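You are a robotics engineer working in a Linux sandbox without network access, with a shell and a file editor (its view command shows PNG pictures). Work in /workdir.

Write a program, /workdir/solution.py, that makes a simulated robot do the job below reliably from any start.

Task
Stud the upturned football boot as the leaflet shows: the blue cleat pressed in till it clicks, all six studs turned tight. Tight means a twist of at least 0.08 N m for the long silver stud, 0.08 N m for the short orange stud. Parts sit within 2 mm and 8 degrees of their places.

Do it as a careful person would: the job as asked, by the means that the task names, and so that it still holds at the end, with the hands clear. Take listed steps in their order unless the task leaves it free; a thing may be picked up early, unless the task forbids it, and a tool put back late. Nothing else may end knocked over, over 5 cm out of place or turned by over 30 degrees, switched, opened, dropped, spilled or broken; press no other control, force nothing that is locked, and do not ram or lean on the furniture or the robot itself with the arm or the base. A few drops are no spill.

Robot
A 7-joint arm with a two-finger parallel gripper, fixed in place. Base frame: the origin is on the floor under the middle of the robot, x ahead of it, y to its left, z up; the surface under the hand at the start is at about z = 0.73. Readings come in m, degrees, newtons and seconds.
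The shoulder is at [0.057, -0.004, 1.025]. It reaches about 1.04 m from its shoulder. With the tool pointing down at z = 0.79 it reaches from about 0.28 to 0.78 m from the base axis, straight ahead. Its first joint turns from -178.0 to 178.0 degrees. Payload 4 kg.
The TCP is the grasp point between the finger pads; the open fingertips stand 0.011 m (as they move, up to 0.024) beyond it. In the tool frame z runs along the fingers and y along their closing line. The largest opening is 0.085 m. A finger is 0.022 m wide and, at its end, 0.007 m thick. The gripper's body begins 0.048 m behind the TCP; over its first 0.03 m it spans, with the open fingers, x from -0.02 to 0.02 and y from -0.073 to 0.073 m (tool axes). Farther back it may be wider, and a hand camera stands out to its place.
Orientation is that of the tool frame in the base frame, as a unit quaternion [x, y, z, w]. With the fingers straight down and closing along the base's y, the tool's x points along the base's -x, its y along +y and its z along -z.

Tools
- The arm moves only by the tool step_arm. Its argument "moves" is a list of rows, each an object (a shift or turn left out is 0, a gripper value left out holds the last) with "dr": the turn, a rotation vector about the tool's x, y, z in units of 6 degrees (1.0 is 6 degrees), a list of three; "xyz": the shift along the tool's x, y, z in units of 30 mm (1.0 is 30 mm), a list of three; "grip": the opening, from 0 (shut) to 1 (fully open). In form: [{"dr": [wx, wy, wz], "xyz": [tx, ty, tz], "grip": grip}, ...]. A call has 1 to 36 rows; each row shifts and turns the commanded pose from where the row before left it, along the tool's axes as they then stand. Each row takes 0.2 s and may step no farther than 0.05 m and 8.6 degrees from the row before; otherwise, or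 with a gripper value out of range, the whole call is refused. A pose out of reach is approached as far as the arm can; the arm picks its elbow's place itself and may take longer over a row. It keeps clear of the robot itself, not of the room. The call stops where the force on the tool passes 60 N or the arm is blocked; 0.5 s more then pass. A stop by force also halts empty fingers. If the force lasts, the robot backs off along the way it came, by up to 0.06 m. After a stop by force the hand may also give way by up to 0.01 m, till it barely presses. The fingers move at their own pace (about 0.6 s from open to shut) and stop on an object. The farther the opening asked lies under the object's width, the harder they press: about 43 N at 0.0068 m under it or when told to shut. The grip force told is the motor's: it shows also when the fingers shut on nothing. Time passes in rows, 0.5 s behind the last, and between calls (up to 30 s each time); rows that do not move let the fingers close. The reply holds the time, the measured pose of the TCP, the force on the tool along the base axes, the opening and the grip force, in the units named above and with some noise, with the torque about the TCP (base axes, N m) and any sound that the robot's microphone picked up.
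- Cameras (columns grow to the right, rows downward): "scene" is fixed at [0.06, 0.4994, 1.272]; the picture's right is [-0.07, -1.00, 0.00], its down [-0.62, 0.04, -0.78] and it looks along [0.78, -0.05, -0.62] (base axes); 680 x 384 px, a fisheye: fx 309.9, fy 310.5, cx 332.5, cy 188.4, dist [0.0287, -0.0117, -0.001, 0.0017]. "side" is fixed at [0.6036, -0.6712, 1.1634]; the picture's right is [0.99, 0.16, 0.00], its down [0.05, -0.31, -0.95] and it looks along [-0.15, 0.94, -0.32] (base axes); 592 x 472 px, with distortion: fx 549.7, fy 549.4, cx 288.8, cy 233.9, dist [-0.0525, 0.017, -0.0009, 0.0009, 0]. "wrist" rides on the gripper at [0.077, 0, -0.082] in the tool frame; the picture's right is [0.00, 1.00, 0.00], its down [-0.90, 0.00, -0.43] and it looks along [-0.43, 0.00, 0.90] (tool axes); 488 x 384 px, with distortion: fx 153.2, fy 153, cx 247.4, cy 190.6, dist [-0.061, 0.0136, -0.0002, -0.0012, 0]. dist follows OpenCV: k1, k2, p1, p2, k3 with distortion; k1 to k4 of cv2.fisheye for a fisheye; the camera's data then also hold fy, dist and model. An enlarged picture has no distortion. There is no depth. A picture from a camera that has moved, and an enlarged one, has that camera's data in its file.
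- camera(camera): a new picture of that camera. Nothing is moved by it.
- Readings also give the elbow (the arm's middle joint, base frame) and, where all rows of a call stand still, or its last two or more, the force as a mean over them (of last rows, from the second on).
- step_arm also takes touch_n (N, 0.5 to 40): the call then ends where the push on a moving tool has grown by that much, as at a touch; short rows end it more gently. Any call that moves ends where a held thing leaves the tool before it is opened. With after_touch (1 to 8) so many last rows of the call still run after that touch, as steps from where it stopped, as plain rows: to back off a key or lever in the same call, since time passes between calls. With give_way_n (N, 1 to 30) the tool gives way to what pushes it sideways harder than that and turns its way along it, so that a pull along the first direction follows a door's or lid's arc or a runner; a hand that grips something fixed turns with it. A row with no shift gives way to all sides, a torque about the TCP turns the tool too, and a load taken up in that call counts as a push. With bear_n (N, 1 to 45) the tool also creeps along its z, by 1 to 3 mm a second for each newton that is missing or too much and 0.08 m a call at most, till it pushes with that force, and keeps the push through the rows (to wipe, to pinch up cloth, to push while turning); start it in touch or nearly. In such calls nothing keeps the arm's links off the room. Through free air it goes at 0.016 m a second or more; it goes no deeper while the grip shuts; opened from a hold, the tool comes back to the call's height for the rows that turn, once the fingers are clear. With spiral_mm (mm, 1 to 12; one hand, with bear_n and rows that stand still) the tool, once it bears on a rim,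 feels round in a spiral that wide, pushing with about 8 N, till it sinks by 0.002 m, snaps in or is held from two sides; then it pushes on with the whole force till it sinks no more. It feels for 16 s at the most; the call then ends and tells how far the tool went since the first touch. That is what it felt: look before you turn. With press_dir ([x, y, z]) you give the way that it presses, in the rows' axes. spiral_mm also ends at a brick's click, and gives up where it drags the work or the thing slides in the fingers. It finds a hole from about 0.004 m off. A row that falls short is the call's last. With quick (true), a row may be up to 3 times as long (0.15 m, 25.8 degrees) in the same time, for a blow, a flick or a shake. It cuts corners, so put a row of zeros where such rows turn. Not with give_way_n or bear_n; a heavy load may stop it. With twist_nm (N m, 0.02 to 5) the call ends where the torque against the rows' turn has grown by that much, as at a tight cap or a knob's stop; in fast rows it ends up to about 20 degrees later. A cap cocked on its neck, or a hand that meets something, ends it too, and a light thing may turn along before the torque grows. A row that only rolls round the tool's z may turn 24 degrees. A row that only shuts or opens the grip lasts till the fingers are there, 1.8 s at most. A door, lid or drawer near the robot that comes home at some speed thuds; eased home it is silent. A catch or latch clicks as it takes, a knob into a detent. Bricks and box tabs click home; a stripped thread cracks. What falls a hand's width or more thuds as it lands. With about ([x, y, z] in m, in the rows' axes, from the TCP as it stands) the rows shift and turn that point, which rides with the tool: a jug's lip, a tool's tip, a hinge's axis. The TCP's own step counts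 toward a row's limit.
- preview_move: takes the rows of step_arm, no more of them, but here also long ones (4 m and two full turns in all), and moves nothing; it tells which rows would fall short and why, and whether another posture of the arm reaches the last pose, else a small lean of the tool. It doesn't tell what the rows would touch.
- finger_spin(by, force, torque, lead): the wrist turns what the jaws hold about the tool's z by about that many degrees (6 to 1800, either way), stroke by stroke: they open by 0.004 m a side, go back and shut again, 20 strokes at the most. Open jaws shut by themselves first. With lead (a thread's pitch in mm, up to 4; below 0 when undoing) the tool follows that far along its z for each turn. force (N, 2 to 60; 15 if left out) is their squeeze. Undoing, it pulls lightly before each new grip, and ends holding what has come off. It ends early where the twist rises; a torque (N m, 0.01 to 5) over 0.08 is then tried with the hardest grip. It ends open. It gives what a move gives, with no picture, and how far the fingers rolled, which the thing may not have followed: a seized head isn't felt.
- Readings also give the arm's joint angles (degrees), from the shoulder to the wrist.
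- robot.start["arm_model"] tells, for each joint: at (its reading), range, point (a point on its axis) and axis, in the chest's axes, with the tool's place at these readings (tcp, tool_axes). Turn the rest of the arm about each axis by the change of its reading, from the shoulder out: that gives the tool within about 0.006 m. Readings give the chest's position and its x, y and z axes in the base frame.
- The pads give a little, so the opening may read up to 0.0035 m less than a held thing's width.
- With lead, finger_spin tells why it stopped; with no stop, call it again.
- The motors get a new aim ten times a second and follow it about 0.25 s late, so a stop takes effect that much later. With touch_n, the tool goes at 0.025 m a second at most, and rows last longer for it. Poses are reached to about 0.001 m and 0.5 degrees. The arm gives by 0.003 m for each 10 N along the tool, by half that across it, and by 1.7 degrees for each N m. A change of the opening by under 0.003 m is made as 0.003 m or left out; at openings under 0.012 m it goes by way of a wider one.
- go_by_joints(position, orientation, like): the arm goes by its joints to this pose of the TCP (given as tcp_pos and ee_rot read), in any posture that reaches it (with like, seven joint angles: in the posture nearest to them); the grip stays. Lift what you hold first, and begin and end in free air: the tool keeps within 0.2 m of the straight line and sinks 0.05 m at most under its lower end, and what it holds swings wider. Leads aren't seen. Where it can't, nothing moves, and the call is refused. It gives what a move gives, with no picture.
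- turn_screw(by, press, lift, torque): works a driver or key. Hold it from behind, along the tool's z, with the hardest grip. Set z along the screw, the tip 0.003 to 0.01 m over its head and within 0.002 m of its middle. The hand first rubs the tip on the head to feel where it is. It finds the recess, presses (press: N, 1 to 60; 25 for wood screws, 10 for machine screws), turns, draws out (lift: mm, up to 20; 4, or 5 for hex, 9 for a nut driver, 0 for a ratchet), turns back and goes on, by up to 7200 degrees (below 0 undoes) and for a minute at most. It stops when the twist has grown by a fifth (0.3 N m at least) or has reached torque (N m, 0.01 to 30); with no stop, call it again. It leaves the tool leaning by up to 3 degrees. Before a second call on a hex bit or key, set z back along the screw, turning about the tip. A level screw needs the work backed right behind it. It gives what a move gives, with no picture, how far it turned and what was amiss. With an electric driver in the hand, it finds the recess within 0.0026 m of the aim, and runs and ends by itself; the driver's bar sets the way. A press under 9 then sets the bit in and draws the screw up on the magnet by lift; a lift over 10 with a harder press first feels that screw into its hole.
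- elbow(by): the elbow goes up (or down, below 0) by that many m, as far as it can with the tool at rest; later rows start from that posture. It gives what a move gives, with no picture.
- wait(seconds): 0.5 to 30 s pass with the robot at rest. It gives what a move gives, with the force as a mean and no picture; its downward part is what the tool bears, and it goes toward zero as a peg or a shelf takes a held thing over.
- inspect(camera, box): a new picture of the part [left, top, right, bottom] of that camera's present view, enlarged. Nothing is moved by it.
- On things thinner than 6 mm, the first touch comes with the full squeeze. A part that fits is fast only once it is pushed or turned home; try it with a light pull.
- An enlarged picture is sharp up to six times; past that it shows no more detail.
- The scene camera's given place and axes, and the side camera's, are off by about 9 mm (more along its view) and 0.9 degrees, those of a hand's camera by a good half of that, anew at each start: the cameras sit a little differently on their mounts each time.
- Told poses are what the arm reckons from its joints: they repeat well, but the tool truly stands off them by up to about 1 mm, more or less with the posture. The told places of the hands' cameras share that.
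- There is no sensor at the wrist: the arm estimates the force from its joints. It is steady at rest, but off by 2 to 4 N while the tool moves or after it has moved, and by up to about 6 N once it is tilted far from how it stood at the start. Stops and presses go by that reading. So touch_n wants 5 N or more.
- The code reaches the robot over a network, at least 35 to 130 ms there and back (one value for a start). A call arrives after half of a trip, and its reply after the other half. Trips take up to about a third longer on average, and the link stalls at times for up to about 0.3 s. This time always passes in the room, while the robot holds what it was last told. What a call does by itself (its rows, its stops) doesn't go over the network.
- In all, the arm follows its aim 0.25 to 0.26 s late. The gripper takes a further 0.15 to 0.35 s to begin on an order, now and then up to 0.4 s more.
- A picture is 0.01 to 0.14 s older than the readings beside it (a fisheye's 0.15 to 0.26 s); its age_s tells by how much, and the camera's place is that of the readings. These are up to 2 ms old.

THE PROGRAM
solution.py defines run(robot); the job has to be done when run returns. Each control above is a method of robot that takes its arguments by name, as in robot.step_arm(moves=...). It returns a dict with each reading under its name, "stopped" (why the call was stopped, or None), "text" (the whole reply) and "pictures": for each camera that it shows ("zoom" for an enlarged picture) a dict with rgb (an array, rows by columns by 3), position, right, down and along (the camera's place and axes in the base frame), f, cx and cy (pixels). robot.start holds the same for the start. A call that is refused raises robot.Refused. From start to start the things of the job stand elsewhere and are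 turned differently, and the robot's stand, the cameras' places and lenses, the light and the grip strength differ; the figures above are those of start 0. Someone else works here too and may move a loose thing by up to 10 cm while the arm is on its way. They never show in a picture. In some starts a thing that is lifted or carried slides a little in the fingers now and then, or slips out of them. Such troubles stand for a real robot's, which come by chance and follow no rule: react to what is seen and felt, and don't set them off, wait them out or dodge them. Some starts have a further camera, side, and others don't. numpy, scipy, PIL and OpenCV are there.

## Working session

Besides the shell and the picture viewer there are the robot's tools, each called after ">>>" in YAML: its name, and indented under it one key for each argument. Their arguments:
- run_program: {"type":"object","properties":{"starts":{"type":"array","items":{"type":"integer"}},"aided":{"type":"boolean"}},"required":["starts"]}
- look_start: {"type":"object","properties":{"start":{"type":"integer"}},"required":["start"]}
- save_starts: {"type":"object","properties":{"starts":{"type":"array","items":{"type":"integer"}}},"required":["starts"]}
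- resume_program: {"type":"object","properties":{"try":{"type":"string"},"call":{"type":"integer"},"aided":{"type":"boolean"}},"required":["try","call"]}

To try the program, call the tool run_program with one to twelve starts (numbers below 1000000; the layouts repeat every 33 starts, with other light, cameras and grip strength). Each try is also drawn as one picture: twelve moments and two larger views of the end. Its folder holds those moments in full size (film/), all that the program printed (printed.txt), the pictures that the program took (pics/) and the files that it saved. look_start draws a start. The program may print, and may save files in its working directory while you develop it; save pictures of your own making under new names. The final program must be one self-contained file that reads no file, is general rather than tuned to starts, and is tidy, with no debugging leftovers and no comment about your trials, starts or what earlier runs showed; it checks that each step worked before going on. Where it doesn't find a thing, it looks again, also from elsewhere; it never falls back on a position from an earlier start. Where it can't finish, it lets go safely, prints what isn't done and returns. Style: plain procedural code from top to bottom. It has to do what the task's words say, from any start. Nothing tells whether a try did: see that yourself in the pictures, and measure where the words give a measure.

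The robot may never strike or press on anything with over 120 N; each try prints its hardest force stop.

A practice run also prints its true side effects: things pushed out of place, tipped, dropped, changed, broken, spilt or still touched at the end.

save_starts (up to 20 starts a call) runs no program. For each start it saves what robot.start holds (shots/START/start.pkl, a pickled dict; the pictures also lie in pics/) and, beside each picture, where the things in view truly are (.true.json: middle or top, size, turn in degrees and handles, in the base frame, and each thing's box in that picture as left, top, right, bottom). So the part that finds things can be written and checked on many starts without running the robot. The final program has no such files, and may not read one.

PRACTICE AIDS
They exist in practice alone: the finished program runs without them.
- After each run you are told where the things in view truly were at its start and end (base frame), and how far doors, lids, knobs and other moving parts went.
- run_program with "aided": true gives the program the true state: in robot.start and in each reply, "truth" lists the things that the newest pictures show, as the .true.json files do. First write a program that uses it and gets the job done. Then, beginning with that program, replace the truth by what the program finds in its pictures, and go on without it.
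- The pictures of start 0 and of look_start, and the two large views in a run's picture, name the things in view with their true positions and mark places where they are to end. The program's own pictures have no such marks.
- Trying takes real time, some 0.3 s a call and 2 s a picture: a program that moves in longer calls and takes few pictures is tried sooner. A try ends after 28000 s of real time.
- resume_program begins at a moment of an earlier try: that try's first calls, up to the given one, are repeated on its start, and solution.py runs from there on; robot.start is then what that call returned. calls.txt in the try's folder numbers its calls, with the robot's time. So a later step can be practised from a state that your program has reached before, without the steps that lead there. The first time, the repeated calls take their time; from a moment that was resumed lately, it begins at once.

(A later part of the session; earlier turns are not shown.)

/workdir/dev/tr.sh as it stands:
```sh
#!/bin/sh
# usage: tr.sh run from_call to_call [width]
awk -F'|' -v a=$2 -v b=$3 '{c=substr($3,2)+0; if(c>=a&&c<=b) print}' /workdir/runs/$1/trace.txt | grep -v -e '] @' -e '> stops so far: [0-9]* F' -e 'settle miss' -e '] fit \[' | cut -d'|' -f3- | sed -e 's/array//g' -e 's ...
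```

```bash
cd /workdir && cat src/e_find.py src/f_plan.py
```

```text
# ---------------------------------------------------------------- finding the loose parts

def watch(point, distance, liked=80):
    """Brings the camera to where it sees a point, at about a distance and a heading; tells whether it could."""
    goals, boxes = [], obstacles()
    for heading, pitch, farther in product(range(-90, 270, 30), (15, 0, 30, -15, 45, 60), (0, 0.05, 0.1)):
        goal = viewpoint(point, bearing(S.rack[:3, 0]) + heading, pitch, distance + farther, 20)
        goals.append((abs(pitch - 15) + 300 * farther + 0.1 * abs(heading - liked) + 10 * variation(), goal))
    for goal in cheapest(goals):
        if (hand_room(goal, S.width, boxes) > 0.01 and not hidden(S.boxes, point[None], (goal @ S.mount)[:3, 3])[0]
                and travel(goal)):
            rest()
            return True
    return False


def odd_spots(view, centre, least):
    """Places on a level where something of a part's size stands out from its ground, the clearest first."""
    places = centre + spaced([X, Y], 0.2005, MM).reshape(401, 401, 3)
    pixels = project(view, places)
    flat = sample(cv2.GaussianBlur(view.rgb, None, 1), pixels)
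    contrast = np.log((flat + 12) / (cv2.medianBlur(flat.astype(np.uint8), 41) + 12.0))
    oddness = np.minimum(np.hypot((contrast[..., 0] - contrast[..., 2]) / 0.3, contrast.mean(2) / 0.7), 1) ** 2
    oddness = cv2.GaussianBlur(oddness * in_picture(view, pixels), None, 5)
    peaks = (oddness == cv2.dilate(oddness, np.ones((13, 13)))) & (oddness > least) & in_picture(view, pixels, 10)
    return places[peaks][np.argsort(-oddness[peaks])]


def kind_at(view, place):
    red, green, blue = np.log(sample(view.rgb, project(view, place + spaced([X, Y], 0.006, 0.0005))[None])[0].T + 12)
    if np.percentile(blue - red, 70) > 0.5:
        return CLEAT
    return ORANGE if np.percentile(red - green, 70) > 0.37 else SILVER


def fit_standing(view, kind, seats):
    """The best fit of a part that stands upright on one of some seats, which are poses."""
    guesses = [seat @ pose(turn(Z, yaw)) for seat in seats for yaw in range(0, 10 if kind == CLEAT else 60, 10)]
    return fit_pose(view, kind, guesses, [X, Y], 0.0015, Z)


def identify(view, spot, kind):
    """The loose part of a kind that a picture shows in the direction of a spot, or None."""
    pixel, places = project(view, spot), []
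    for frame, half, _ in supports():
        level = frame[2, 3] + half[2]
        place = on_level(view, pixel, level + 0.008)
        if (np.abs(inward(frame, place)[:2]) < half[:2] + 0.003).all() and gaps([place], S.boxes)[0] > -0.004:
            places.append((place, level))
    fits = [fit_standing(view, kind, [pose(S.rack[:3, :3], hole)]) for hole in rack_holes(kind)
            if np.linalg.norm(on_level(view, pixel, hole[2] + 0.008)[:2] - hole[:2]) < 0.012]
    propped = [(tilt, roll, 360) for tilt in range(15, 180, 15) for roll in (90, 0)]
    for rests in [RESTS[kind]] + [propped] * (S.setbacks > 1 and kind_at(view, spot) == kind):
        guesses = [resting(kind, turn(Z, yaw) @ turn(Y, tilt) @ turn(Z, roll), place, level)
                   for place, level in places for tilt, roll, period in rests for yaw in range(0, period, 10)]
        if guesses:
            fits.append(fit_pose(view, kind, guesses, [X, Y], 0.008, Z))
        frame, score = max(fits, key=lambda fit: fit[1], default=(None, 0))
        if score > GOOD_FIT:
            return SimpleNamespace(kind=kind, pose=frame, score=score)
    return None


def rack_holes(kind):
    return outward(S.rack, [RACK_SLOT] if kind == CLEAT else RACK_HOLES[[4, 3, 5, 2, 1, 0]])


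def survey(wanted):
    """Finds the loose parts. Looks harder and farther afield while none of the wanted kind is seen."""
    near = [(0, 0.03, -0.008), (-0.14, 0.03, -0.008), (0.16, 0.03, -0.008)]
    far = [(0.03, 0.158, 0.127), (0.08, 0.115, 0), (0.2, 0.18, -0.008), (-0.145, 0.18, -0.008), (0, 0.24, -0.008),
           (-0.3, -0.04, -0.008), (0.35, -0.02, -0.008), (-0.48, -0.04, -0.008)]
    found = []
    grip(0.025)
    for number, station in enumerate(near + near + far):
        thorough, centre = number >= len(near), outward(S.rack, station)
        is_seen = any(part.kind == wanted and part.score > GOOD_FIT for part in found)
        if is_seen and (thorough or len(found + S.fitted) >= len(JOBS)):
            break
        if not watch(centre + 0.01 * Z, *((0.22, 0) if thorough else (0.27, 80))):
            continue
        if number == 0:
            find_leaflet()
        overview = look(centre, 2.3)
        spots = odd_spots(overview, centre, 0.35 if thorough else 0.58)
        screens = S.boxes[3:] + fingers(overview)
        for spot in spots[~hidden(screens, spots + 0.004 * Z, eye(overview)[:3, 3])][:14]:
            if gaps([spot], supports())[0] < 0.015 and is_new(spot, found, 0.013):
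                view = look(spot)
                part = identify(view, spot, kind_at(view, spot))
                if part is not None and is_new(middle(part), found, 0.009):
                    part.score -= 0.2 * sum(np.linalg.norm(middle(part) - place) < 0.008 for place in S.not_there)
                    found.append(part)
    S.parts = []
    for part in sorted(found, key=lambda part: -part.score):
        if [other.kind for other in S.parts + S.fitted].count(part.kind) < [kind for kind, _ in JOBS].count(part.kind):
            S.parts.append(part)


def is_new(place, found, distance):
    return all(np.linalg.norm(middle(part) - place) > distance for part in found + S.fitted)

# ---------------------------------------------------------------- planning

def variation():
    """A random extra cost that grows with the setbacks, so that a failed choice is not simply repeated."""
    return S.chance.random() * min(max(S.setbacks - 1, 0), 3)


def cheapest(options):
    return [option for _, option in sorted(options, key=lambda pair: pair[0])]


def way_out(hand):
    """The way, for each m of rise, by which the fingers leave a part: up and back, or aslant where that is barred."""
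    straight = unit(unit(Z - hand[2, 1] * hand[:3, 1]) - hand[:3, 2])
    ways = [turn(hand[:3, 1], slant) @ straight for slant in (0, 20, -20, 40, -40)]
    ways = [way / way[2] for way in ways if way[2] > 0.45]
    return next((way for way in ways if hand_room(shifted(hand, RISE * way), 0.028, S.boxes) > 0.004), ways[0])


def backed_off(hand, rise=RISE):
    return shifted(hand, rise * way_out(hand))


def can_reach(hand, opening, boxes):
    """Whether the hand has room at a pose and on its way there, and the arm can follow."""
    if hand_room(hand, opening, boxes) < 0.0005:
        return False
    way = way_out(hand)
    if any(hand_room(shifted(hand, rise * way), opening, boxes) < room
           for rise, room in ((RISE, 0.0035), (0.008, 0.0005), (0.02, 0.001))):
        return False
    joints = posture(shifted(hand, RISE * way))
    return joints is not None and solve_joints(hand, joints) is not None


def opening_for(part, hand):
    return np.ptp(outward(part.pose, shape(part.kind).corners) @ hand[:3, 1]) + 0.007


def is_upright(part):
    return angle(part.pose[:3, 2], Z) < 10


def top_hold(roll, lean):
    """The hand's pose, in a part's frame, that holds it from above with the fingers just clear of its seat."""
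    rotation = pointing(roll, lean)
    return pose(rotation, (min(lean / 3, 2 + lean / 7) * turn(Z, roll) @ X + (2 + 11 * rotation[2, 0]) * Z) * MM)


def top_grasp(part, work):
    """The hand's pose that takes an upright part by two flat sides, or None."""
    boxes, options = obstacles(part), []
    for roll in (work.heading, work.heading + 180) if part.kind == CLEAT else range(0, 360, 60):
        hand = part.pose @ top_hold(roll, work.lean)
        options.append((abs(wrapped(heading_of(hand) - bearing(S.boot[:3, 0]) - work.heading)), hand))
    return next((hand for hand in cheapest(options) if can_reach(hand, opening_for(part, hand), boxes)), None)


def can_set(place, held, opening, boxes):
    """Whether the hand can bring a part, as it holds it, down into an upright place."""
    low, high = (shifted(place, height * Z) @ np.linalg.inv(held) for height in (0.004, 0.026))
    return can_reach(low, opening + 0.004, boxes) and hand_room(high, opening, boxes) > 0.003 and posture(high) is not None


def rack_place(kind, held, opening, boxes):
    """A free pose in the rack that a held part can be brought to, and then taken from above; or None."""
    unturned = heading_of(np.linalg.inv(held))
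    yaws = (0, 180) if kind == CLEAT else np.array([75, 90, 60, 105, 120, 45, 135, 20, 0]) - unturned
    for hole, yaw in product(rack_holes(kind), yaws):
        place = pose(S.rack[:3, :3] @ turn(Z, yaw), hole)
        if gaps([hole + 0.014 * Z], boxes)[0] > 0.011 and can_set(place, held, opening, boxes) and any(
                can_reach(pose(S.rack[:3, :3] @ pointing(heading), hole + 0.003 * Z), 0.03, boxes) for heading in (0, 180)):
            return place
    return None


def slot_place(kind, held, opening, boxes):
    """The pose in the sole's slot that a held cleat can be brought to, or None."""
    places = [S.boot @ pose(turn(Z, yaw), SOLE_SLOT) for yaw in (0, 180) if kind == CLEAT]
    return next((place for place in places if can_set(place, held, opening, boxes)), None)


def side_hold(roll, lean, depth, higher=0):
    """The hand's pose, in a part's frame, that holds it from the side and leaves its thread or tang free."""
    rotation = pointing(roll, lean)
    aside = 11 + higher + (depth * np.cos(np.radians(lean)) - 5) / np.sin(np.radians(lean))
    return pose(rotation, (4.3 * Z + rotation @ [aside, 0, depth]) * MM)


def side_grasp(part, boxes):
    """The hand's pose that takes a lying part so that it can be stood up in the rack, or else in the sole; or None."""
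    if part.kind == CLEAT:
        holds = product(range(0, 360, 90), (82, 90, 60), (6, 4, 3, 1.8), (0, 3.5))
    else:
        holds = product(range(0, 360, 30), (82, 90, 74, 60, 45), (6, 5, 4, 3), [0])
    options, grown = [], [(frame, half + 0.0012, rounding) for frame, half, rounding in boxes]
    for roll, lean, depth, higher in holds:
        hand = part.pose @ side_hold(roll, lean, depth, higher)
        if hand[2, 2] < -0.7 and hand_room(hand, opening_for(part, hand), boxes) > 0:
            options.append((0.1 * abs(lean - 80) - depth + higher + 5 * abs(hand[2, 1]) + variation(), hand))
    for place_for, hand in product((rack_place, slot_place), cheapest(options)):
        opening, held = opening_for(part, hand), np.linalg.inv(hand) @ part.pose
        if can_reach(hand, opening, boxes) and place_for(part.kind, held, opening, grown) is not None:
            return hand
    return None


def loose_grasps(part):
    """All poses of the hand that pinch a part well enough to lay it elsewhere, the surest first."""
    corners, options = outward(part.pose, shape(part.kind).corners), []
    tilt = angle(part.pose[:3, 2], Z)
    first = bearing(part.pose[:3, 2 if 10 < tilt < 170 else 0])
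    for yaw, lean, pitch in product(range(0, 360, 10), (0, -6, 6, -12, 12, -20, 20, -30, 30), range(-40, 65, 8)):
        rotation = pointing(first + yaw) @ turn(X, lean) @ turn(Y, pitch)
        local = corners @ rotation
        contacts = np.array([local[np.abs(local[:, 1] - side) < 0.0005].mean(0)
                             for side in (local[:, 1].min(), local[:, 1].max())])
        skew = np.linalg.norm((contacts[1] - contacts[0])[[0, 2]]) / np.ptp(local[:, 1])
        points, wanted = hand_shape(opening_for(part, pose(rotation)))
        lowest = (points @ rotation[2] - wanted).min()
        for aside in (0, -0.004, 0.004, -0.0075, 0.0075):
            centre = rotation @ (contacts.mean(0) + aside * X)
            deepest = min(0.007, (centre[2] + lowest - corners[:, 2].min() - 0.001) / -rotation[2, 2])
            for depth in np.arange(deepest, 0.002, -0.0025) if skew < 0.25 else []:
                cost = 12 * skew + abs(lean) / 15 + abs(pitch) / 30 + 200 * abs(aside) - 400 * min(depth, 0.005)
                options.append((cost + variation(), pose(rotation, centre + depth * rotation[:, 2])))
    return cheapest(options)


def free_spots(part, boxes):
    """Places on the bench with room round them, best those a little behind the rack."""
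    places = outward(S.rack, lattice((-130, 220), (-6, 84), (-8, -8), 5))
    room = np.minimum(gaps(places, boxes[1:]), 0.026)
    merit = room - 0.01 * np.linalg.norm(places - middle(part), axis=1) - 0.1 * np.abs(inward(S.rack, places)[:, 1] - 0.04)
    spots = []
    for index in np.argsort(-merit):
        if room[index] > 0.02 and all(np.linalg.norm(places[index] - spot) > 0.033 for spot in spots):
            spots.append(places[index])
    return spots[:12]


def relaying(part):
    """The hand's poses that take a part and lay it down in a handier way, or None.

    Best is a place from which it can be stood up next; else one where it lies on its side; else any with room.
    """
    boxes, level, axis = obstacles(part), S.rack[2, 3] - RACK_HEIGHT, part.pose[:3, 2]
    places = list(product(free_spots(part, boxes), bearing(S.rack[:3, 0]) + np.array([-80, -100, -65, -115, -45, 0, 45, 90, 135, 180])))
    tilt, roll, _ = RESTS[part.kind][0]

    @lru_cache
    def is_handy(index):
        spot, direction = places[index]
        poses = [resting(part.kind, turn(Z, direction + off) @ turn(Y, tilt) @ turn(Z, roll), spot + aside * S.rack[:3, 1], level)
                 for off, aside in ((0, 0), (-6, -0.0015), (6, -0.0015), (0, 0.0015))]
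        return all(side_grasp(SimpleNamespace(kind=part.kind, pose=lying), boxes) is not None for lying in poses)

    grasps = []
    for hand in loose_grasps(part):
        if len(grasps) < 14 and all(np.abs(hand - other).max() > 0.2 for other in grasps) and can_reach(
                hand, opening_for(part, hand), boxes):
            grasps.append(hand)
    options = []
    for (rank, hand), (index, (spot, direction)) in product(enumerate(grasps), enumerate(places)):
        for tipping in (0, -30, 30, -45, 45, 75, 90) if abs(axis[2]) > 0.3 and abs(hand[2, 1]) < 0.1 else (0,):
            tipped = turn(hand[:3, 1], tipping) @ part.pose[:3, :3]
            slope = abs(tipped[2, 2])
            if tipping == 0 or slope < 0.3:
                lying = resting(part.kind, turn(Z, direction - bearing(tipped[:, 2])) @ tipped, spot, level)
                cost = rank + 0.02 * index + 3 * slope + 30 * (slope > 0.3) + variation()
                move = (hand, lying @ np.linalg.inv(part.pose) @ hand)
                options += [(cost, (move, index)), (cost + 8, (move, None))]
    for (hand, put), index in cheapest(options):
        if can_reach(shifted(put, 0.004 * Z), opening_for(part, hand) + 0.008, boxes) and (index is None or is_handy(index)):
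            return hand, put
    return None


def raking_pose(part, rotation, way, height):
    """The hand's pose that has the fingertips, at a height over the part's ground, just behind it along a way."""
    corners, points = outward(part.pose, shape(part.kind).corners), hand_shape(RAKE_OPENING)[0] @ rotation.T
    lowest = points[points[:, 2] < points[:, 2].min() + 0.003]
    hand = pose(rotation, np.r_[(middle(part) - lowest.mean(0))[:2], corners[:, 2].min() + height - points[:, 2].min()])
    while hand_room(hand, RAKE_OPENING, [box_round(part)]) < 0.001:
        hand = shifted(hand, -0.002 * unit(way))
    return hand


def raking(part):
    """The hand's poses from and to which the nearly shut fingers push a part out of a tight place, or None."""
    boxes, corners, options = obstacles(part), outward(part.pose, shape(part.kind).corners), []
    for direction, length in product(range(0, 360, 15), (0.025, 0.04, 0.06)):
        way = length * turn(Z, direction) @ X
        before, after = (np.minimum(gaps(place + np.outer([0, 0.11], Z), boxes[1:]), [0.025, 0.08]).sum()
                         for place in (middle(part), middle(part) + way))
        if (after > before + 0.008 and inward(S.rack, middle(part) + way)[1] > -0.03
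                and all(gaps(corners + share * way + 0.002 * Z, boxes).min() > 0 for share in np.linspace(0.2, 1, 5))):
            options += [(-1000 * after + 100 * length + pitch / 10 + 1000 * height + 5 * variation(),
                         (pointing(direction + heading, pitch), way, height))
                        for heading, pitch, height in product((180, 165, 195, 0, 90, 270), range(0, 61, 10), (0.003, 0.0115))
                        if height < np.ptp(corners[:, 2]) - 0.003]
    for rotation, way, height in cheapest(options):
        hand = raking_pose(part, rotation, way, height)
        if all(can_reach(shifted(hand, share * way), RAKE_OPENING, boxes) for share in (0, 1.1, 0.3, 0.7)):
            return hand, shifted(hand, 1.1 * way)
    return None


def plan_work(kind, target):
    """How the hand is to stand over a place on the sole: its heading, its lean and the stroke it has room for; or None.

    The hand leans where the place is too far away, or the wall too near, for it to stand upright.
    """
    boxes, options = S.boxes[len(supports()):], []
    for lean in (0, 10, 15, 20, 25, 30, 35):
        merits = {}
        for heading in range(0, 360, 10):
            hand = pose(S.boot[:3, :3], target) @ top_hold(heading, lean)
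            stretch = np.linalg.norm(outward(backed_off(hand, 0.025), -S.arm.hand_length * Z) - S.arm.shoulder)
            roll = wrapped(heading_of(hand) - bearing(target - S.arm.shoulder))
            merits[heading] = min(hand_room(hand, 0.025, boxes) / 0.008, (0.72 - stretch) / 0.025, (158 - abs(roll)) / 15, 1)
        for heading, stroke in product(range(0, 360, 90), [0]) if kind == CLEAT else product(merits, (120, 60)):
            merit = min(merits[(heading - rolled) % 360] for rolled in range(0, stroke + 1, 10))
            if merit > 0 and (lean == 0 or stroke < 120):
                options.append((lean - 25 * merit - stroke / 12 + abs(wrapped(heading - stroke / 2)) / 30,
                                SimpleNamespace(heading=heading, lean=lean, stroke=stroke, seat=target, turned=None)))
    for work in cheapest(options):
        if all(posture(pose(S.boot[:3, :3], target) @ top_hold(work.heading - rolled, work.lean)) is not None
               for rolled in (0, work.stroke)):
            return work
    return None
```

```bash
cd /workdir && cat src/g_do.py; cat dev/dbg.py
```

```text
# ---------------------------------------------------------------- handling a part

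def expect_held():
    expect(S.width > 0.007, f"the {S.held.kind} slipped out of the fingers")


def come_down(hand):
    """Brings the open fingers down on either side of a part."""
    settle(backed_off(hand, 0.02), 0.0007)
    slide(hand, 0.003, touch_n=15)
    expect(S.hand[2, 3] < hand[2, 3] + 0.0025, "the fingers met something on their way down")


def come_to(part, hand, opening):
    """Brings the fingers down at a part, after a last close look. Tells False if it lies otherwise than was thought."""
    grip(opening)
    expect(travel(backed_off(hand)), f"there is no way to the {part.kind}")
    rest()
    view = look(middle(part))
    seen = identify(view, middle(part), part.kind)
    if seen is None:
        S.not_there.append(middle(part))
        raise RuntimeError(f"the {part.kind} is not where it was seen")
    frame, score = fit_pose(view, part.kind, [part.pose], [X, Y], 0.002, Z)
    if seen.score > score + 0.1:
        part.pose = seen.pose
        return False
    come_down(frame @ np.linalg.inv(part.pose) @ hand)
    part.pose = frame
    return True


def pick(part):
    """Takes the part that is between the fingers, and lifts it."""
    grip(0)
    expect(S.width > 0.007, f"the fingers missed the {part.kind}")
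    S.parts = [other for other in S.parts if other is not part]
    S.held = SimpleNamespace(kind=part.kind, pose=np.linalg.inv(S.hand) @ part.pose)
    slide(backed_off(S.aim), 0.006)
    expect_held()


def rake(part, first, last):
    grip(RAKE_OPENING)
    expect(travel(backed_off(first)), f"there is no way to the {part.kind}")
    come_down(first)
    slide(last, 0.004, touch_n=15)
    slide(backed_off(S.aim), 0.006)


def shift_leaflet():
    """Slides the leaflet a little off the boot, once at most; tells whether that has made room."""
    if S.leaflet is None or S.leaflet_shifted:
        return False
    before, away = S.leaflet, -S.leaflet[:3, 0]
    hands = [pose(S.rack[:3, :3] @ pointing(heading, pitch), outward(before, [0.026, 0.012, height]))
             for height, heading, pitch in product((0.05, 0.08, 0.03), (90, 75, 105), (30, 40, 50))]
    hand = next((hand for hand in hands if can_reach(hand, RAKE_OPENING, obstacles())), None)
    grip(RAKE_OPENING)
    if hand is None or not travel(backed_off(hand)):
        return False
    S.leaflet_shifted = True
    come_down(hand)
    slide(shifted(hand, 0.04 * away), 0.003, touch_n=15)
    slide(hand)
    slide(backed_off(hand))
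    watch(outward(S.rack, [0, 0.07, 0]), 0.36)
    find_leaflet()
    return S.leaflet is not before


def measure_held():
    """Measures how the part sits between the fingers, where it may have shifted or swivelled."""
    kind, before = S.held.kind, S.held.pose
    rest()
    expect_held()
    sides = [before[:3, :3] @ turn(Z, roll) @ Y for roll in range(0, 360, 90 if kind == CLEAT else 30)]
    corners = shape(kind).corners @ before[:3, :3].T
    side = min(sides, key=lambda side: angle(side, Y) + 50 * abs(np.ptp(corners @ side) - S.width) / MM)
    waist = outward(before, 0.0045 * Z)
    guess = S.hand @ shifted(turned_about(before, waist, unit(np.cross(side, Y)), angle(side, Y)), -waist * Y)
    waist, closing = outward(guess, 0.0045 * Z), S.hand[:3, 1]
    view = look(waist)
    directions = [unit(np.cross(closing, waist - eye(view)[:3, 3])), closing / 8]
    frame, score = fit_pose(view, kind, [guess], directions, 0.008)
    other, better = fit_pose(view, kind, [turned_about(guess, waist, closing, tilt) for tilt in range(-48, 49, 6)],
                             directions, 0.008, closing)
    swivel = angle(frame[:3, 2], other[:3, 2])
    DEBUG_HELD(view, before, np.linalg.inv(S.hand) @ guess, frame, score, other, better)
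    if swivel > (8 if kind == CLEAT else 3.5) and better > score + 0.003 * swivel:
        frame, score = other, better
    expect(score > GOOD_FIT, f"the {kind} sits askew in the fingers")
    S.held.pose = np.linalg.inv(S.hand) @ frame
    S.held.pose[1, 3] = 0


def holding_at(place, height=0.0):
    """The hand's pose that has the held part by a height over a place."""
    return shifted(place, height * Z) @ np.linalg.inv(S.held.pose)


def held_height(place):
    """How high the end of the held part's thread or tang is over a place."""
    return (S.hand @ S.held.pose)[2, 3] + shape(S.held.kind).corners[:, 2].min() - place[2, 3]


def let_go():
    grip(S.width + 0.009)
    S.held = None
    slide(backed_off(S.hand), 0.005)


def find_again(part):
    """Looks how a part lies that the hand has just left."""
    rest()
    seen = identify(look(middle(part)), middle(part), part.kind)
    expect(seen is not None, f"the {part.kind} did not stay where it was put")
    S.parts.insert(0, seen)


def lay_down(put):
    expect(travel(backed_off(put)), "there is no way to the free place")
    slide(backed_off(put, 0.007), 0.005, touch_n=15)
    slide(backed_off(put, -0.001), 0.001, touch_n=12)
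    expect_held()
    part = SimpleNamespace(kind=S.held.kind, pose=S.hand @ S.held.pose)
    let_go()
    find_again(part)


def touch_down(place):
    """Lowers the held part gently on a place; tells how high its end stays."""
    settle(holding_at(place, 0.003 - shape(S.held.kind).corners[:, 2].min()))
    slide(shifted(S.aim, -0.007 * Z), 0.001)
    expect_held()
    return held_height(place)


def feel_in(place):
    """Sets the held part's thread or tang well into a plain hole."""
    for _ in range(3):
        expect(hand_room(holding_at(place, 0.004), S.width, obstacles()) > -0.001,
               f"the {S.held.kind} has slid too far in the fingers")
        if touch_down(place) < -0.002:
            slide(holding_at(place, -0.0005), 0.001)
        if held_height(place) > -0.003:
            note(S.robot.step_arm(moves=[{}] * 3, bear_n=8, spiral_mm=4, press_dir=(-S.hand[2, :3]).tolist()))
            S.aim = S.hand
        if held_height(place) < -0.003:
            return
        slide(shifted(S.aim, 0.02 * Z), 0.004)
        measure_held()
    raise RuntimeError(f"the {S.held.kind} did not go into its hole")


def stand_in_rack():
    """Stands the held part up in the rack. Tells False for a cleat that has to go straight to the sole."""
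    measure_held()
    place = rack_place(S.held.kind, S.held.pose, S.width + 0.005, obstacles())
    if place is None:
        expect(S.held.kind == CLEAT, f"the {S.held.kind} cannot be stood up as it sits in the fingers")
        return False
    expect(travel(holding_at(place, 0.026)), "there is no way to the rack")
    measure_held()
    feel_in(place)
    part = SimpleNamespace(kind=S.held.kind, pose=place)
    let_go()
    find_again(part)
    return True


def next_move(parts, work):
    """What to do next to get one of some parts: a deed, the part for it, and the hand's first and last pose; or None."""
    for part in sorted(parts, key=lambda part: not is_upright(part)):
        hand = top_grasp(part, work) if is_upright(part) else side_grasp(part, obstacles(part))
        if hand is not None:
            return "take", part, hand, None
    neighbours = [other for other in S.parts if other.kind != parts[0].kind
                  and any(np.linalg.norm(middle(other) - middle(part)) < 0.08 for part in parts)]
    for group, (deed, plan) in product((parts, neighbours), (("relay", relaying), ("rake", raking))):
        for part in group:
            poses = plan(part)
            if poses is not None:
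                return (deed, part, *poses)
    return None


def fetch(kind, work):
    """Gets a part of a kind into the fingers so that it can be set into the sole."""
    survey(kind)
    for _ in range(8):
        parts = [part for part in S.parts if part.kind == kind]
        expect(parts, f"no loose {kind} was found")
        move = next_move(parts, work) or shift_leaflet() and next_move(parts, work)
        expect(move, f"the hand cannot get at a {kind}")
        deed, part, first, last = move
        if deed == "rake":
            rake(part, first, last)
            survey(kind)
        elif come_to(part, first, opening_for(part, first)):
            pick(part)
            if deed == "relay":
                lay_down(last)
            elif is_upright(part) or not stand_in_rack():
                return
    raise RuntimeError(f"no {kind} could be stood up")


# ---------------------------------------------------------------- fitting

def withdrawn(hand, rise):
    return hand @ pose(place=rise / hand[2, 2] * Z)


def come_over_slot():
    """Carries the held cleat over its slot, and measures both again from there; tells the cleat's place."""
    place = slot_place(CLEAT, S.held.pose, S.width + 0.005, obstacles())
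    expect(place is not None, "the cleat cannot be set in as it sits in the fingers")
    expect(travel(holding_at(place, 0.026)), "there is no way to the boot")
    measure_held()
    view = look(place[:3, 3], 3)
    seen = [(hole_near(view, socket, SOCKET_RADIUS), socket) for socket in outward(S.boot, SOCKETS[2:])]
    misses = [hole - socket for hole, socket in seen if hole is not None]
    P("sole misses", (np.reshape(misses, (-1, 3))[:, :2] / MM).round(2).tolist())
    return shifted(place, np.median(misses, axis=0)) if misses else place


def come_over_socket(work):
    """Carries the held stud over its socket, and measures both again from there; tells the stud's place."""
    def upright(seat):
        return pose(S.boot[:3, :3] @ turn(Z, work.heading - heading_of(np.linalg.inv(S.held.pose))), seat)

    expect(travel(withdrawn(holding_at(upright(work.seat)), 0.028)), "there is no way to the boot")
    measure_held()
    expect(hand_room(holding_at(upright(work.seat), 0.004), S.width, obstacles()) > 0,
           f"the {S.held.kind} has slid too far in the fingers")
    socket = hole_near(look(work.seat), work.seat, SOCKET_RADIUS)
    expect(socket is not None, "the socket is not seen to be free")
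    P("sole miss", (socket - work.seat) / MM)
    return upright(socket)


def find_mouth(place):
    """Sets the held stud's thread into a socket's mouth, where it stands lower than on the sole beside it."""
    beside = 0.009 * unit((S.boot[:3, 3] - place[:3, 3]) @ S.boot[:3, 1] * S.boot[:3, 1])
    around = [[radius * turn(Z, first + third) @ X for third in (0, 120, 240)]
              for radius, firsts in ((0.0012, (0, 60)), (0.0024, (30, 90, 0, 60))) for first in firsts]
    for offsets in [[0 * X], [0 * X]] + around:
        lower = touch_down(shifted(place, beside))
        S.held.pose = S.held.pose @ pose(place=-lower * Z)
        for offset in offsets:
            slide(shifted(S.aim, 0.008 * Z))
            if touch_down(shifted(place, offset)) < -0.00045:
                return
        slide(shifted(S.aim, 0.008 * Z))
    raise RuntimeError(f"the {S.held.kind} did not find its socket")


def roll(axis, hold, first, last):
    """Turns the hand, whose pose is given from a point, about the upright through that point."""
    angles = np.linspace(first, last, int(np.ceil(abs(last - first) / (20 if hold[2, 2] < -0.999 else 7))) + 1)[1:]
    reply = follow([pose(turn(Z, degrees), axis) @ hold for degrees in angles], quick=True)
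    expect(not reply["stopped"], f"the hand was stopped while turning: {reply['stopped']}")


def set_in(work):
    """Sets the held part into its place on the sole, starts a stud's thread, and lets go."""
    S.clicked = False
    if S.held.kind == CLEAT:
        place = come_over_slot()
        feel_in(place)
        work.seat = place[:3, 3]
    else:
        place = come_over_socket(work)
        find_mouth(place)
        work.seat = np.r_[(S.hand @ S.held.pose)[:2, 3], place[2, 3]]
        roll(work.seat - 0.003 * Z, shifted(S.hand, -work.seat), 0, -work.stroke)
    work.turned = work.stroke
    let_go()


def standing_part(kind, work):
    """The part that is seen standing in its place on the sole, or None."""
    over = pose(S.boot[:3, :3], work.seat) @ top_hold(work.heading - work.stroke / 2, work.lean)
    expect(travel(withdrawn(over, 0.035)), "there is no way to the boot")
    rest()
    spot = work.seat + 0.008 * Z
    view = look(spot)
    frame, score = fit_standing(view, kind, [pose(S.boot[:3, :3], work.seat + high * Z) for high in (0, 0.0025, 0.005)])
    P("standing %.2f" % score, (frame[:3, 3] - work.seat) / MM, round(bearing(frame[:3, 0]) % 60), true_near(spot))
    if score < GOOD_FIT + 0.15:
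        fallen = identify(view, spot, kind)
        if fallen is not None and fallen.score > score:
            return None
    is_there = score > GOOD_FIT or kind == kind_at(view, spot) == CLEAT
    return SimpleNamespace(kind=kind, pose=pose(frame[:3, :3], work.seat)) if is_there else None


def press_cleat(work):
    """Presses the cleat, which stands in its slot, with the shut fingers till it clicks."""
    cleat = standing_part(CLEAT, work)
    expect(cleat is not None, "the cleat did not stay in its slot")
    grip(0)
    home = pose(S.boot[:3, :3] @ pointing(work.heading, work.lean), work.seat + 0.012 * Z)
    home = home @ pose(place=0.011 * (work.lean > 0) * X)
    settle(shifted(home, 0.011 * Z))
    slide(home, 0.002)
    for _ in range(18):
        reply = slide(shifted(S.aim, -0.0025 * Z), 0.001)
        P("press", reply["wrist_force"], (S.hand - home)[:3, 3] / MM)
        if S.clicked or reply["stopped"] or reply["wrist_force"][2] > 50:
            break
    proud = S.hand[2, 3] - home[2, 3]
    slide(shifted(home, 0.025 * Z), 0.005)
    expect(proud < (0.002 if S.clicked else 0.0005), "the cleat did not click in")
    return cleat


def centred(axis):
    """A point of a gripped stud's axis, corrected by where the stud holds the hand."""
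    closing = unit(S.hand[:3, 1] * (X + Y))
    return axis + closing * (closing @ (S.hand[:3, 3] - axis))


def run_down(stud, work):
    """Turns a stud, stroke by stroke, till its corners pry the fingers open; tells how far it went."""
    def hold():
        return shifted(top_hold(heading, work.lean), max(0, 0.003 - THREAD_PITCH * work.turned / 360) * Z)

    heading, before = bearing(S.boot[:3, 0]) + work.heading, work.turned
    first = -((heading - bearing(stud.pose[:3, 0]) + 10) % 60) + 10
    grip(0.025)
    come_down(pose(turn(Z, first), work.seat) @ hold())
    while work.turned < THREAD_TURN[1]:
        if np.linalg.norm((S.hand - S.aim)[:2, 3]) > 0.0007:
            settle(S.aim)
        expect(grip(LIGHT_GRIP)["width"] > 0.015, f"the fingers lost the {stud.kind}")
        work.seat = centred(work.seat)
        angles = np.linspace(first, -work.stroke, int(np.ceil((first + work.stroke) / 20)) + 1)
        for start, end in zip(angles, angles[1:]):
            roll(work.seat - (0.002 if work.turned < 480 else 0.0004) * Z, hold(), start, end)
            work.turned += start - end
            DEBUG_TURN(work.turned, work.seat, 0.016)
            if S.width > 0.017:
                let_go()
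                return work.turned - before
        work.seat, first = centred(work.seat), 0
        grip(0.025)
        roll(work.seat, hold(), -work.stroke, 0)
    grip(0)
    S.held = SimpleNamespace(kind=stud.kind, pose=np.linalg.inv(S.hand) @ shifted(stud.pose, 0.005 * Z))
    raise RuntimeError(f"the thread of the {stud.kind} did not take")


def screw_stud(kind, work):
    """Turns a stud that stands in its socket till it is tight, and then tries it with a fresh grip."""
    for _ in range(4):
        stud = standing_part(kind, work)
        expect(stud is not None, f"the {kind} did not stay in its socket")
        if run_down(stud, work) <= 40:
            expect(work.turned > THREAD_TURN[0], f"the {kind} jams above its seat")
            return stud
    raise RuntimeError(f"the {kind} does not stay tight")


# ---------------------------------------------------------------- the job

def recover():
    """Gets the hand clear after a setback, and lays down what it still holds."""
    rest()
    if S.held is None or S.width < 0.007:
        S.held = None
        grip(min(S.width + 0.008, 0.026))
    boxes = obstacles()
    ways = [backed_off(S.hand, 0.03), shifted(S.hand, 0.03 * Z), shifted(S.hand, -0.03 * S.hand[:3, 2])]
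    slide(max(ways, key=lambda way: hand_room(way, S.width, boxes)), 0.006)
    if S.held is not None:
        part = SimpleNamespace(kind=S.held.kind, pose=S.hand @ S.held.pose)
        for spot, heading in product(free_spots(part, boxes), (-70, -100, -45, 0, 45)):
            put = pose(S.rack[:3, :3] @ pointing(heading), spot - 0.005 * Z)
            if can_reach(put, 0.035, boxes) and travel(backed_off(put)):
                slide(put, 0.0015, touch_n=12)
                let_go()
                break
    S.held = None
    grip(0.026)


def fit_part(kind, target):
    """Fits one part to its place on the boot, over again after setbacks; tells whether that was done."""
    seat = outward(S.boot, target)
    work = plan_work(kind, seat) or shift_leaflet() and plan_work(kind, seat)
    expect(work, f"there is no room for the hand over the place of the {kind}")
    for S.setbacks in range(ATTEMPTS):
        try:
            if S.setbacks:
                recover()
            if work.turned is None or standing_part(kind, work) is None:
                work.turned, work.seat = None, seat
                fetch(kind, work)
                set_in(work)
            S.fitted.append(press_cleat(work) if kind == CLEAT else screw_stud(kind, work))
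            return True
        except (RuntimeError, S.robot.Refused) as trouble:
            print(f"Setback: {trouble}.")
    return False


def run(robot):
    set_up(robot)
    try:
        measure_bench()
        if not all(fit_part(kind, target) for kind, target in JOBS):
            recover()
        watch(outward(S.rack, [0, 0.07, 0.05]), 0.36)
    except (RuntimeError, robot.Refused) as trouble:
        print(f"Stopped: {trouble}.")
    left = [kind for kind, _ in JOBS[len(S.fitted):]]
    print(f"Not done, still to be fitted: {', '.join(left)}." if left else "The cleat is in and all six studs are tight.")

import pickle, time, traceback
np.set_printoptions(precision=2,suppress=True,linewidth=220)
LOG=[]; T0=time.time(); CLOCK=[0]; CALLS=[0]; TRUTH=[[]]; OUT=open('trace.txt','w'); TURNS=[]
def P(*a): _print('[%4.0f|%4.0f|c%d|v%d]'%(time.time()-T0,CLOCK[0],CALLS[0],len(LOG)-1),*a,file=OUT,flush=True)
_print=print
def print(*a): P('PRINT',*a); _print('[%.0f c%d]'%(CLOCK[0],CALLS[0]),*a)
def wrap(name,after,before=None):
    f=globals()[name]
    def g(*a,**k):
        if before: before(*a,**k)
        r=f(*a,**k); after(r,*a,**k); return r
    globals()[name]=g
class Counted:
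    def __init__(s,r): s.r=r; s.start=r.start; s.Refused=r.Refused
    def __getattr__(s,n):
        def g(**k):
            CALLS[0]+=1
            try: r=getattr(s.r,n)(**k)
            except s.Refused as e: P('REFUSED',n,e); raise
            if n in('inspect','camera') and 'truth' in r: TRUTH[0]=r['truth']
            return r
        return g
def _enl(v,*a):
    v.id=len(LOG); LOG.append(dict(vars(v),rgb=cv2.imencode('.png',v.rgb.astype(np.uint8))[1].tobytes(),t=CLOCK[0],truth=TRUTH[0],call=CALLS[0]))
wrap('enlarge',_enl)
def extra(r):
    return ' | '.join(l for l in r['text'].split('\n') if not l.startswith(('time_s','tcp_pos','ee_rot','wrist_','width','finger_f','joint','elbow','chest','mean force','stops so far')))
def _note(r,*a):
    CLOCK[0]=r['time_s']; S.last=(r['wrist_force'],r['wrist_torque'])
    if extra(r) and CALLS[0]: P('   >',extra(r)[:260],'F',r['wrist_force'])
wrap('note',_note)
def desc(p): return p and '%s(%.1f,%.1f,%.1f)t%db%d/%.2f'%(p.kind.split()[1][0],*inward(S.rack,middle(p))/MM,angle(p.pose[:3,2],Z),wrapped(bearing(p.pose[:3,2])-bearing(S.rack[:3,0])),getattr(p,'score',0))
def hp(h): return h is not None and (round(wrapped(heading_of(h)-bearing(S.rack[:3,0]))),round(np.degrees(np.arctan2(h[2,0],-h[2,2]))),round(np.degrees(np.arcsin(h[2,1]))))
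def true_near(p):
    T=[t for t in TRUTH[0] if 'stud' in t['name'] or 'cleat' in t['name']]
    t=min(T,key=lambda t:np.linalg.norm(t['centre']-p),default=None)
    return t if t and np.linalg.norm(t['centre']-p)<.03 else None
def DEBUG_HELD(view,before,square,frame,score,slid,better):
    k=S.held.kind; m=shape(k).middle; I=np.linalg.inv(view.hand); t=true_near(outward(frame,m))
    d=lambda F:'%s a%.0f'%(outward(F,m)/MM,np.degrees(np.arctan2(F[0,2],-F[2,2])))
    LOG[-1].update(tag='held',kind=k,before=before,square=square)
    P('held w%.1f'%(S.width/MM),'prior',d(square),'fit',d(I@frame),'%.2f'%score,'free',d(I@slid),'%.2f'%better,'TRUE',t and (inward(view.hand,t['centre'])/MM,t['tilt'],round(angle(frame[:3,2],Z))))
def DEBUG_TURN(turned,axis,flats):
    TURNS.append((len(S.fitted),turned,axis,flats,S.width,S.squeeze,S.hand,S.last,CLOCK[0]))
def _ident(r,view,spot,kind):
    t=true_near(spot); LOG[view.id].update(tag='part',kind=kind,spot=spot,found=r)
    P('identify',kind.split()[1],(inward(S.rack,spot)/MM).round(),desc(r),'TRUE',t and (t['name'].split()[1],r and (middle(r)-t['centre'])/MM,t['tilt']))
wrap('identify',_ident)
wrap('measure_bench',lambda r:P('bench',S.mount_error[:3,3]/MM,turn_between(pose(),S.mount_error),round(S.focal_error,4),'rack',S.rack[:3,3]/MM,round(bearing(S.rack[:3,0]),2),'boot',inward(S.rack,S.boot[:3,3])/MM,round(bearing(S.boot[:3,0]),2)))
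wrap('fit_mount',lambda r,*a:P('fit',r))
wrap('find_leaflet',lambda r:P('leaflet %.2f'%r,S.leaflet is not None and inward(S.rack,S.leaflet[:3,3])/MM))
wrap('travel',lambda r,g:r or P('NO WAY',hp(g)))
wrap('survey',lambda r,k:P('survey',*map(desc,S.parts)))
wrap('plan_work',lambda r,*a:P('work',r))
wrap('next_move',lambda r,*a:P('move',r[0],desc(r[1]),hp(r[2]),hp(r[3]),r[3] is not None and inward(S.rack,r[3][:3,3])/MM))
wrap('pick',lambda r,*a:P('pick',r,'w%.1f'%(S.width/MM)))
wrap('settle',lambda r,g,*a:np.linalg.norm((S.hand-g)[:2,3])>.0006 and P('settle miss',(S.hand-g)[:3,3]/MM))
wrap('touch_down',lambda r,p:P('touch %.2f'%(r/MM),'off',((S.hand@S.held.pose)-p)[:2,3]/MM,hp(S.hand)))
wrap('feel_in',lambda r,p:P('in %.2f'%(held_height(p)/MM),'off',((S.hand@S.held.pose)-p)[:2,3]/MM))
wrap('run_down',lambda r,s,w:P('ran',round(r),'total',round(w.turned)))
def dump():
    pickle.dump(dict(views=LOG,turns=TURNS,S={k:v for k,v in vars(S).items() if k not in('robot','hand_shapes')}),open('log.pkl','wb'))
_run=run
def run(robot):
    try: _run(Counted(robot))
    except Exception: P(traceback.format_exc()); _print('CRASH',traceback.format_exc()[-300:])
    finally: P('END'); _print('end t=%.0f real=%.0f calls=%d views=%d fitted=%d'%(CLOCK[0],time.time()-T0,CALLS[0],len(LOG),len(S.fitted))); dump()
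import copy
SNAPS={}
def snap(name):
    def before(*a,**k): SNAPS[(name,CALLS[0])]=copy.deepcopy(({k:v for k,v in vars(S).items() if k not in('robot','hand_shapes','lens')},a)); P('@',name)
    wrap(name,lambda *a,**k:None,before)
for _n in ('survey','come_to','rake','shift_leaflet','stand_in_rack','fit_part','set_in','press_cleat','screw_stud'):
    if _n in globals(): snap(_n)
def dump():
    pickle.dump(dict(views=LOG,turns=TURNS,snaps=SNAPS,S={k:v for k,v in vars(S).items() if k not in('robot','hand_shapes')}),open('log.pkl','wb'))
def restore(robot,run,name=None,call=None):
    L=pickle.load(open(f'/workdir/runs/{run}/log.pkl','rb')); vars(S).update(L['S']); a=None
    if name: st,a=L['snaps'][(name,call)]; vars(S).update(st); CALLS[0]=call
    S.robot,S.hand_shapes=robot,{}; note(robot.start)
    if not name: S.aim=S.hand
    return a
def short(full=lambda work:False):
    global screw_stud
    whole=screw_stud
    def screw_stud(kind,work):
        if full(work): return whole(kind,work)
        stud=standing_part(kind,work); expect(stud is not None,'did not stay in socket'); return stud
```

```bash
cd /workdir && ls runs | tail -8; R=$(ls runs | grep '^022' | grep '24$'); echo $R; sh dev/tr.sh $R 285 380 230
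```

```text
019_start1
019_start6
020_start6
021_start18
022_start14
022_start24
022_start27
022_start32
022_start24
c287|v88] touch -0.60 off [0.03 0.03] (60, 0, 0)
c295|v89] standing 1.48 [0.1 0.1 5. ] 15 {'name': 'long silver stud', 'centre': [0.64, 0.17, 0.874], 'size': [0.016, 0.018, 0.025], 'yaw': 105.0, 'tilt': 0, 'foot_top_z': [0.862, 0.887]}
c295|v89] work namespace(heading=60, lean=25, stroke=60, seat=([0.76, 0.12, 0.86]), turned=None)
c299|v90] leaflet 0.74 [-167.96 40.69 -13.83]
c301|v92] identify orange [-151. 85. -8.] o(-151.9,85.5,-8.0)t90b-41/1.13 TRUE ('orange', ([ 2.08, -0.07, -0.19]), 90)
c302|v93] identify orange [-137. 50. -8.] o(-137.3,50.7,-8.0)t90b-54/1.12 TRUE ('orange', ([ 1.58, 0.13, -0.19]), 90)
c303|v94] identify orange [142. 1. -8.] o(131.9,-0.2,10.0)t0b45/1.09 TRUE ('orange', ([-2.38, 0.95, 5.81]), 0)
c304|v95] identify orange [-99. 79. -8.] o(-99.5,80.1,-8.0)t90b-44/1.06 TRUE ('orange', ([ 2.08, -0.07, -0.19]), 90)
c305|v96] identify silver [-79. -67. -8.] None TRUE None
c306|v97] identify silver [-154. -67. -8.] None TRUE None
c307|v98] identify silver [104. 100. -8.] None TRUE None
c307|v98] survey o(-151.9,85.5,-8.0)t90b-41/1.13 o(-137.3,50.7,-8.0)t90b-54/1.12 o(131.9,-0.2,10.0)t0b45/1.09 o(-99.5,80.1,-8.0)t90b-44/1.06
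c307|v98] move take o(131.9,-0.2,10.0)t0b45/1.09 (85, 25, 0) False False
c311|v99] identify orange [132. -0. 10.] o(133.8,1.6,10.0)t0b45/1.01 TRUE ('orange', ([0.25, 0.77, 5.81]), 0)
c314|v99] > stopped in row 1: the force on the tool passed its limit at 60 N (the readings are from after the stop); the commanded pose is now the measured one F [-1.6, -1.6, 5.0]
c314|v99] PRINT Setback: the fingers missed the short orange stud.
c322|v100] leaflet 0.74 [-167.96 40.69 -13.83]
c324|v102] identify orange [-152. 85. -8.] o(-151.8,85.4,-8.0)t90b-41/1.14 TRUE ('orange', ([ 2.08, -0.17, -0.19]), 90)
c325|v103] identify orange [-137. 50. -8.] o(-137.4,50.6,-8.0)t90b-54/1.09 TRUE ('orange', ([ 1.48, 0.13, -0.19]), 90)
c326|v104] identify orange [-99. 79. -8.] o(-99.6,80.0,-8.0)t90b-45/1.06 TRUE ('orange', ([ 1.98, -0.07, -0.19]), 90)
c327|v105] identify orange [147. 1. -8.] o(136.7,-0.0,10.0)t0b45/0.96 TRUE ('orange', ([-1.89, 1.6 , 5.81]), 0)
c328|v106] identify silver [-152. -67. -8.] None TRUE None
c329|v107] identify silver [-81. -67. -8.] None TRUE None
c330|v108] identify silver [106. 100. -8.] None TRUE None
c330|v108] survey o(-151.8,85.4,-8.0)t90b-41/1.14 o(-137.4,50.6,-8.0)t90b-54/1.09 o(-99.6,80.0,-8.0)t90b-45/1.06 o(136.7,-0.0,10.0)t0b45/0.96
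c330|v108] move take o(136.7,-0.0,10.0)t0b45/0.96 (65, 25, 0) False False
c334|v109] identify orange [137. -0. 10.] o(139.4,1.9,10.0)t0b45/1.04 TRUE ('orange', ([1.39, 1.09, 5.81]), 0)
c334|v109] move take o(139.4,1.9,10.0)t0b45/0.96 (65, 25, 0) False False
c338|v110] identify orange [139. 2. 10.] o(139.3,2.1,10.0)t0b45/0.97 TRUE ('orange', ([1.47, 1.27, 5.81]), 0)
c341|v110] PRINT Setback: the fingers missed the short orange stud.
c349|v111] leaflet 0.82 [-167.96 40.69 -13.83]
c351|v113] identify orange [-151. 85. -8.] o(-151.5,85.3,-8.0)t90b-42/1.08 TRUE ('orange', ([ 2.18, -0.47, -0.19]), 90)
c352|v114] identify orange [-137. 50. -8.] o(-137.2,50.4,-8.0)t90b-55/1.02 TRUE ('orange', ([ 1.48, -0.17, -0.19]), 90)
c353|v115] identify orange [152. 0. -8.] o(141.2,-0.2,10.0)t0b45/1.06 TRUE ('orange', ([-2.79, 1.28, 5.81]), 0)
c354|v116] identify orange [-99. 78. -8.] o(-99.4,79.9,-8.0)t90b-44/0.99 TRUE ('orange', ([ 1.98, -0.27, -0.19]), 90)
c355|v117] identify silver [101. 100. -8.] None TRUE None
c355|v117] survey o(-151.5,85.3,-8.0)t90b-42/1.08 o(141.2,-0.2,10.0)t0b45/1.06 o(-137.2,50.4,-8.0)t90b-55/1.02 o(-99.4,79.9,-8.0)t90b-44/0.99
c355|v117] move take o(141.2,-0.2,10.0)t0b45/1.06 (57, 25, 0) False False
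c359|v118] identify orange [141. -0. 10.] o(144.1,2.1,10.0)t0b45/0.99 TRUE ('orange', ([0.87, 0.8 , 5.81]), 0)
c359|v118] move take o(144.1,2.1,10.0)t0b45/1.06 (57, 25, 0) False False
c363|v119] identify orange [144. 2. 10.] o(144.1,2.4,10.0)t0b45/0.91 TRUE ('orange', ([1.02, 1.02, 5.81]), 0)
c366|v119] > stopped in row 1: the force on the tool passed its limit at 60 N (the readings are from after the stop); the commanded pose is now the measured one F [-1.5, -1.7, 5.1]
c366|v119] PRINT Setback: the fingers missed the short orange stud.
c374|v120] leaflet 0.82 [-167.96 40.69 -13.83]
c376|v122] identify orange [-151. 85. -8.] o(-151.7,85.6,-8.0)t90b-41/1.08 TRUE ('orange', ([ 2.28, -0.07, -0.19]), 90)
c377|v123] identify orange [147. 0. -8.] o(135.0,-0.7,10.0)t0b45/1.06 TRUE ('orange', ([-1.56, 1.38, 5.81]), 0)
c378|v124] identify orange [-137. 50. -8.] o(-137.2,50.7,-8.0)t90b-54/1.02 TRUE ('orange', ([ 1.68, 0.03, -0.19]), 90)
c379|v125] identify orange [-99. 80. -8.] o(-99.4,80.2,-8.0)t90b-44/1.02 TRUE ('orange', ([ 2.18, -0.07, -0.19]), 90)
c380|v126] identify silver [100. 100. -8.] None TRUE None
c380|v126] survey o(-151.7,85.6,-8.0)t90b-41/1.08 o(135.0,-0.7,10.0)t0b45/1.06 o(-99.4,80.2,-8.0)t90b-44/1.02 o(-137.2,50.7,-8.0)t90b-54/1.02
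c380|v126] move take o(135.0,-0.7,10.0)t0b45/1.06 (90, 25, 0) False False
```

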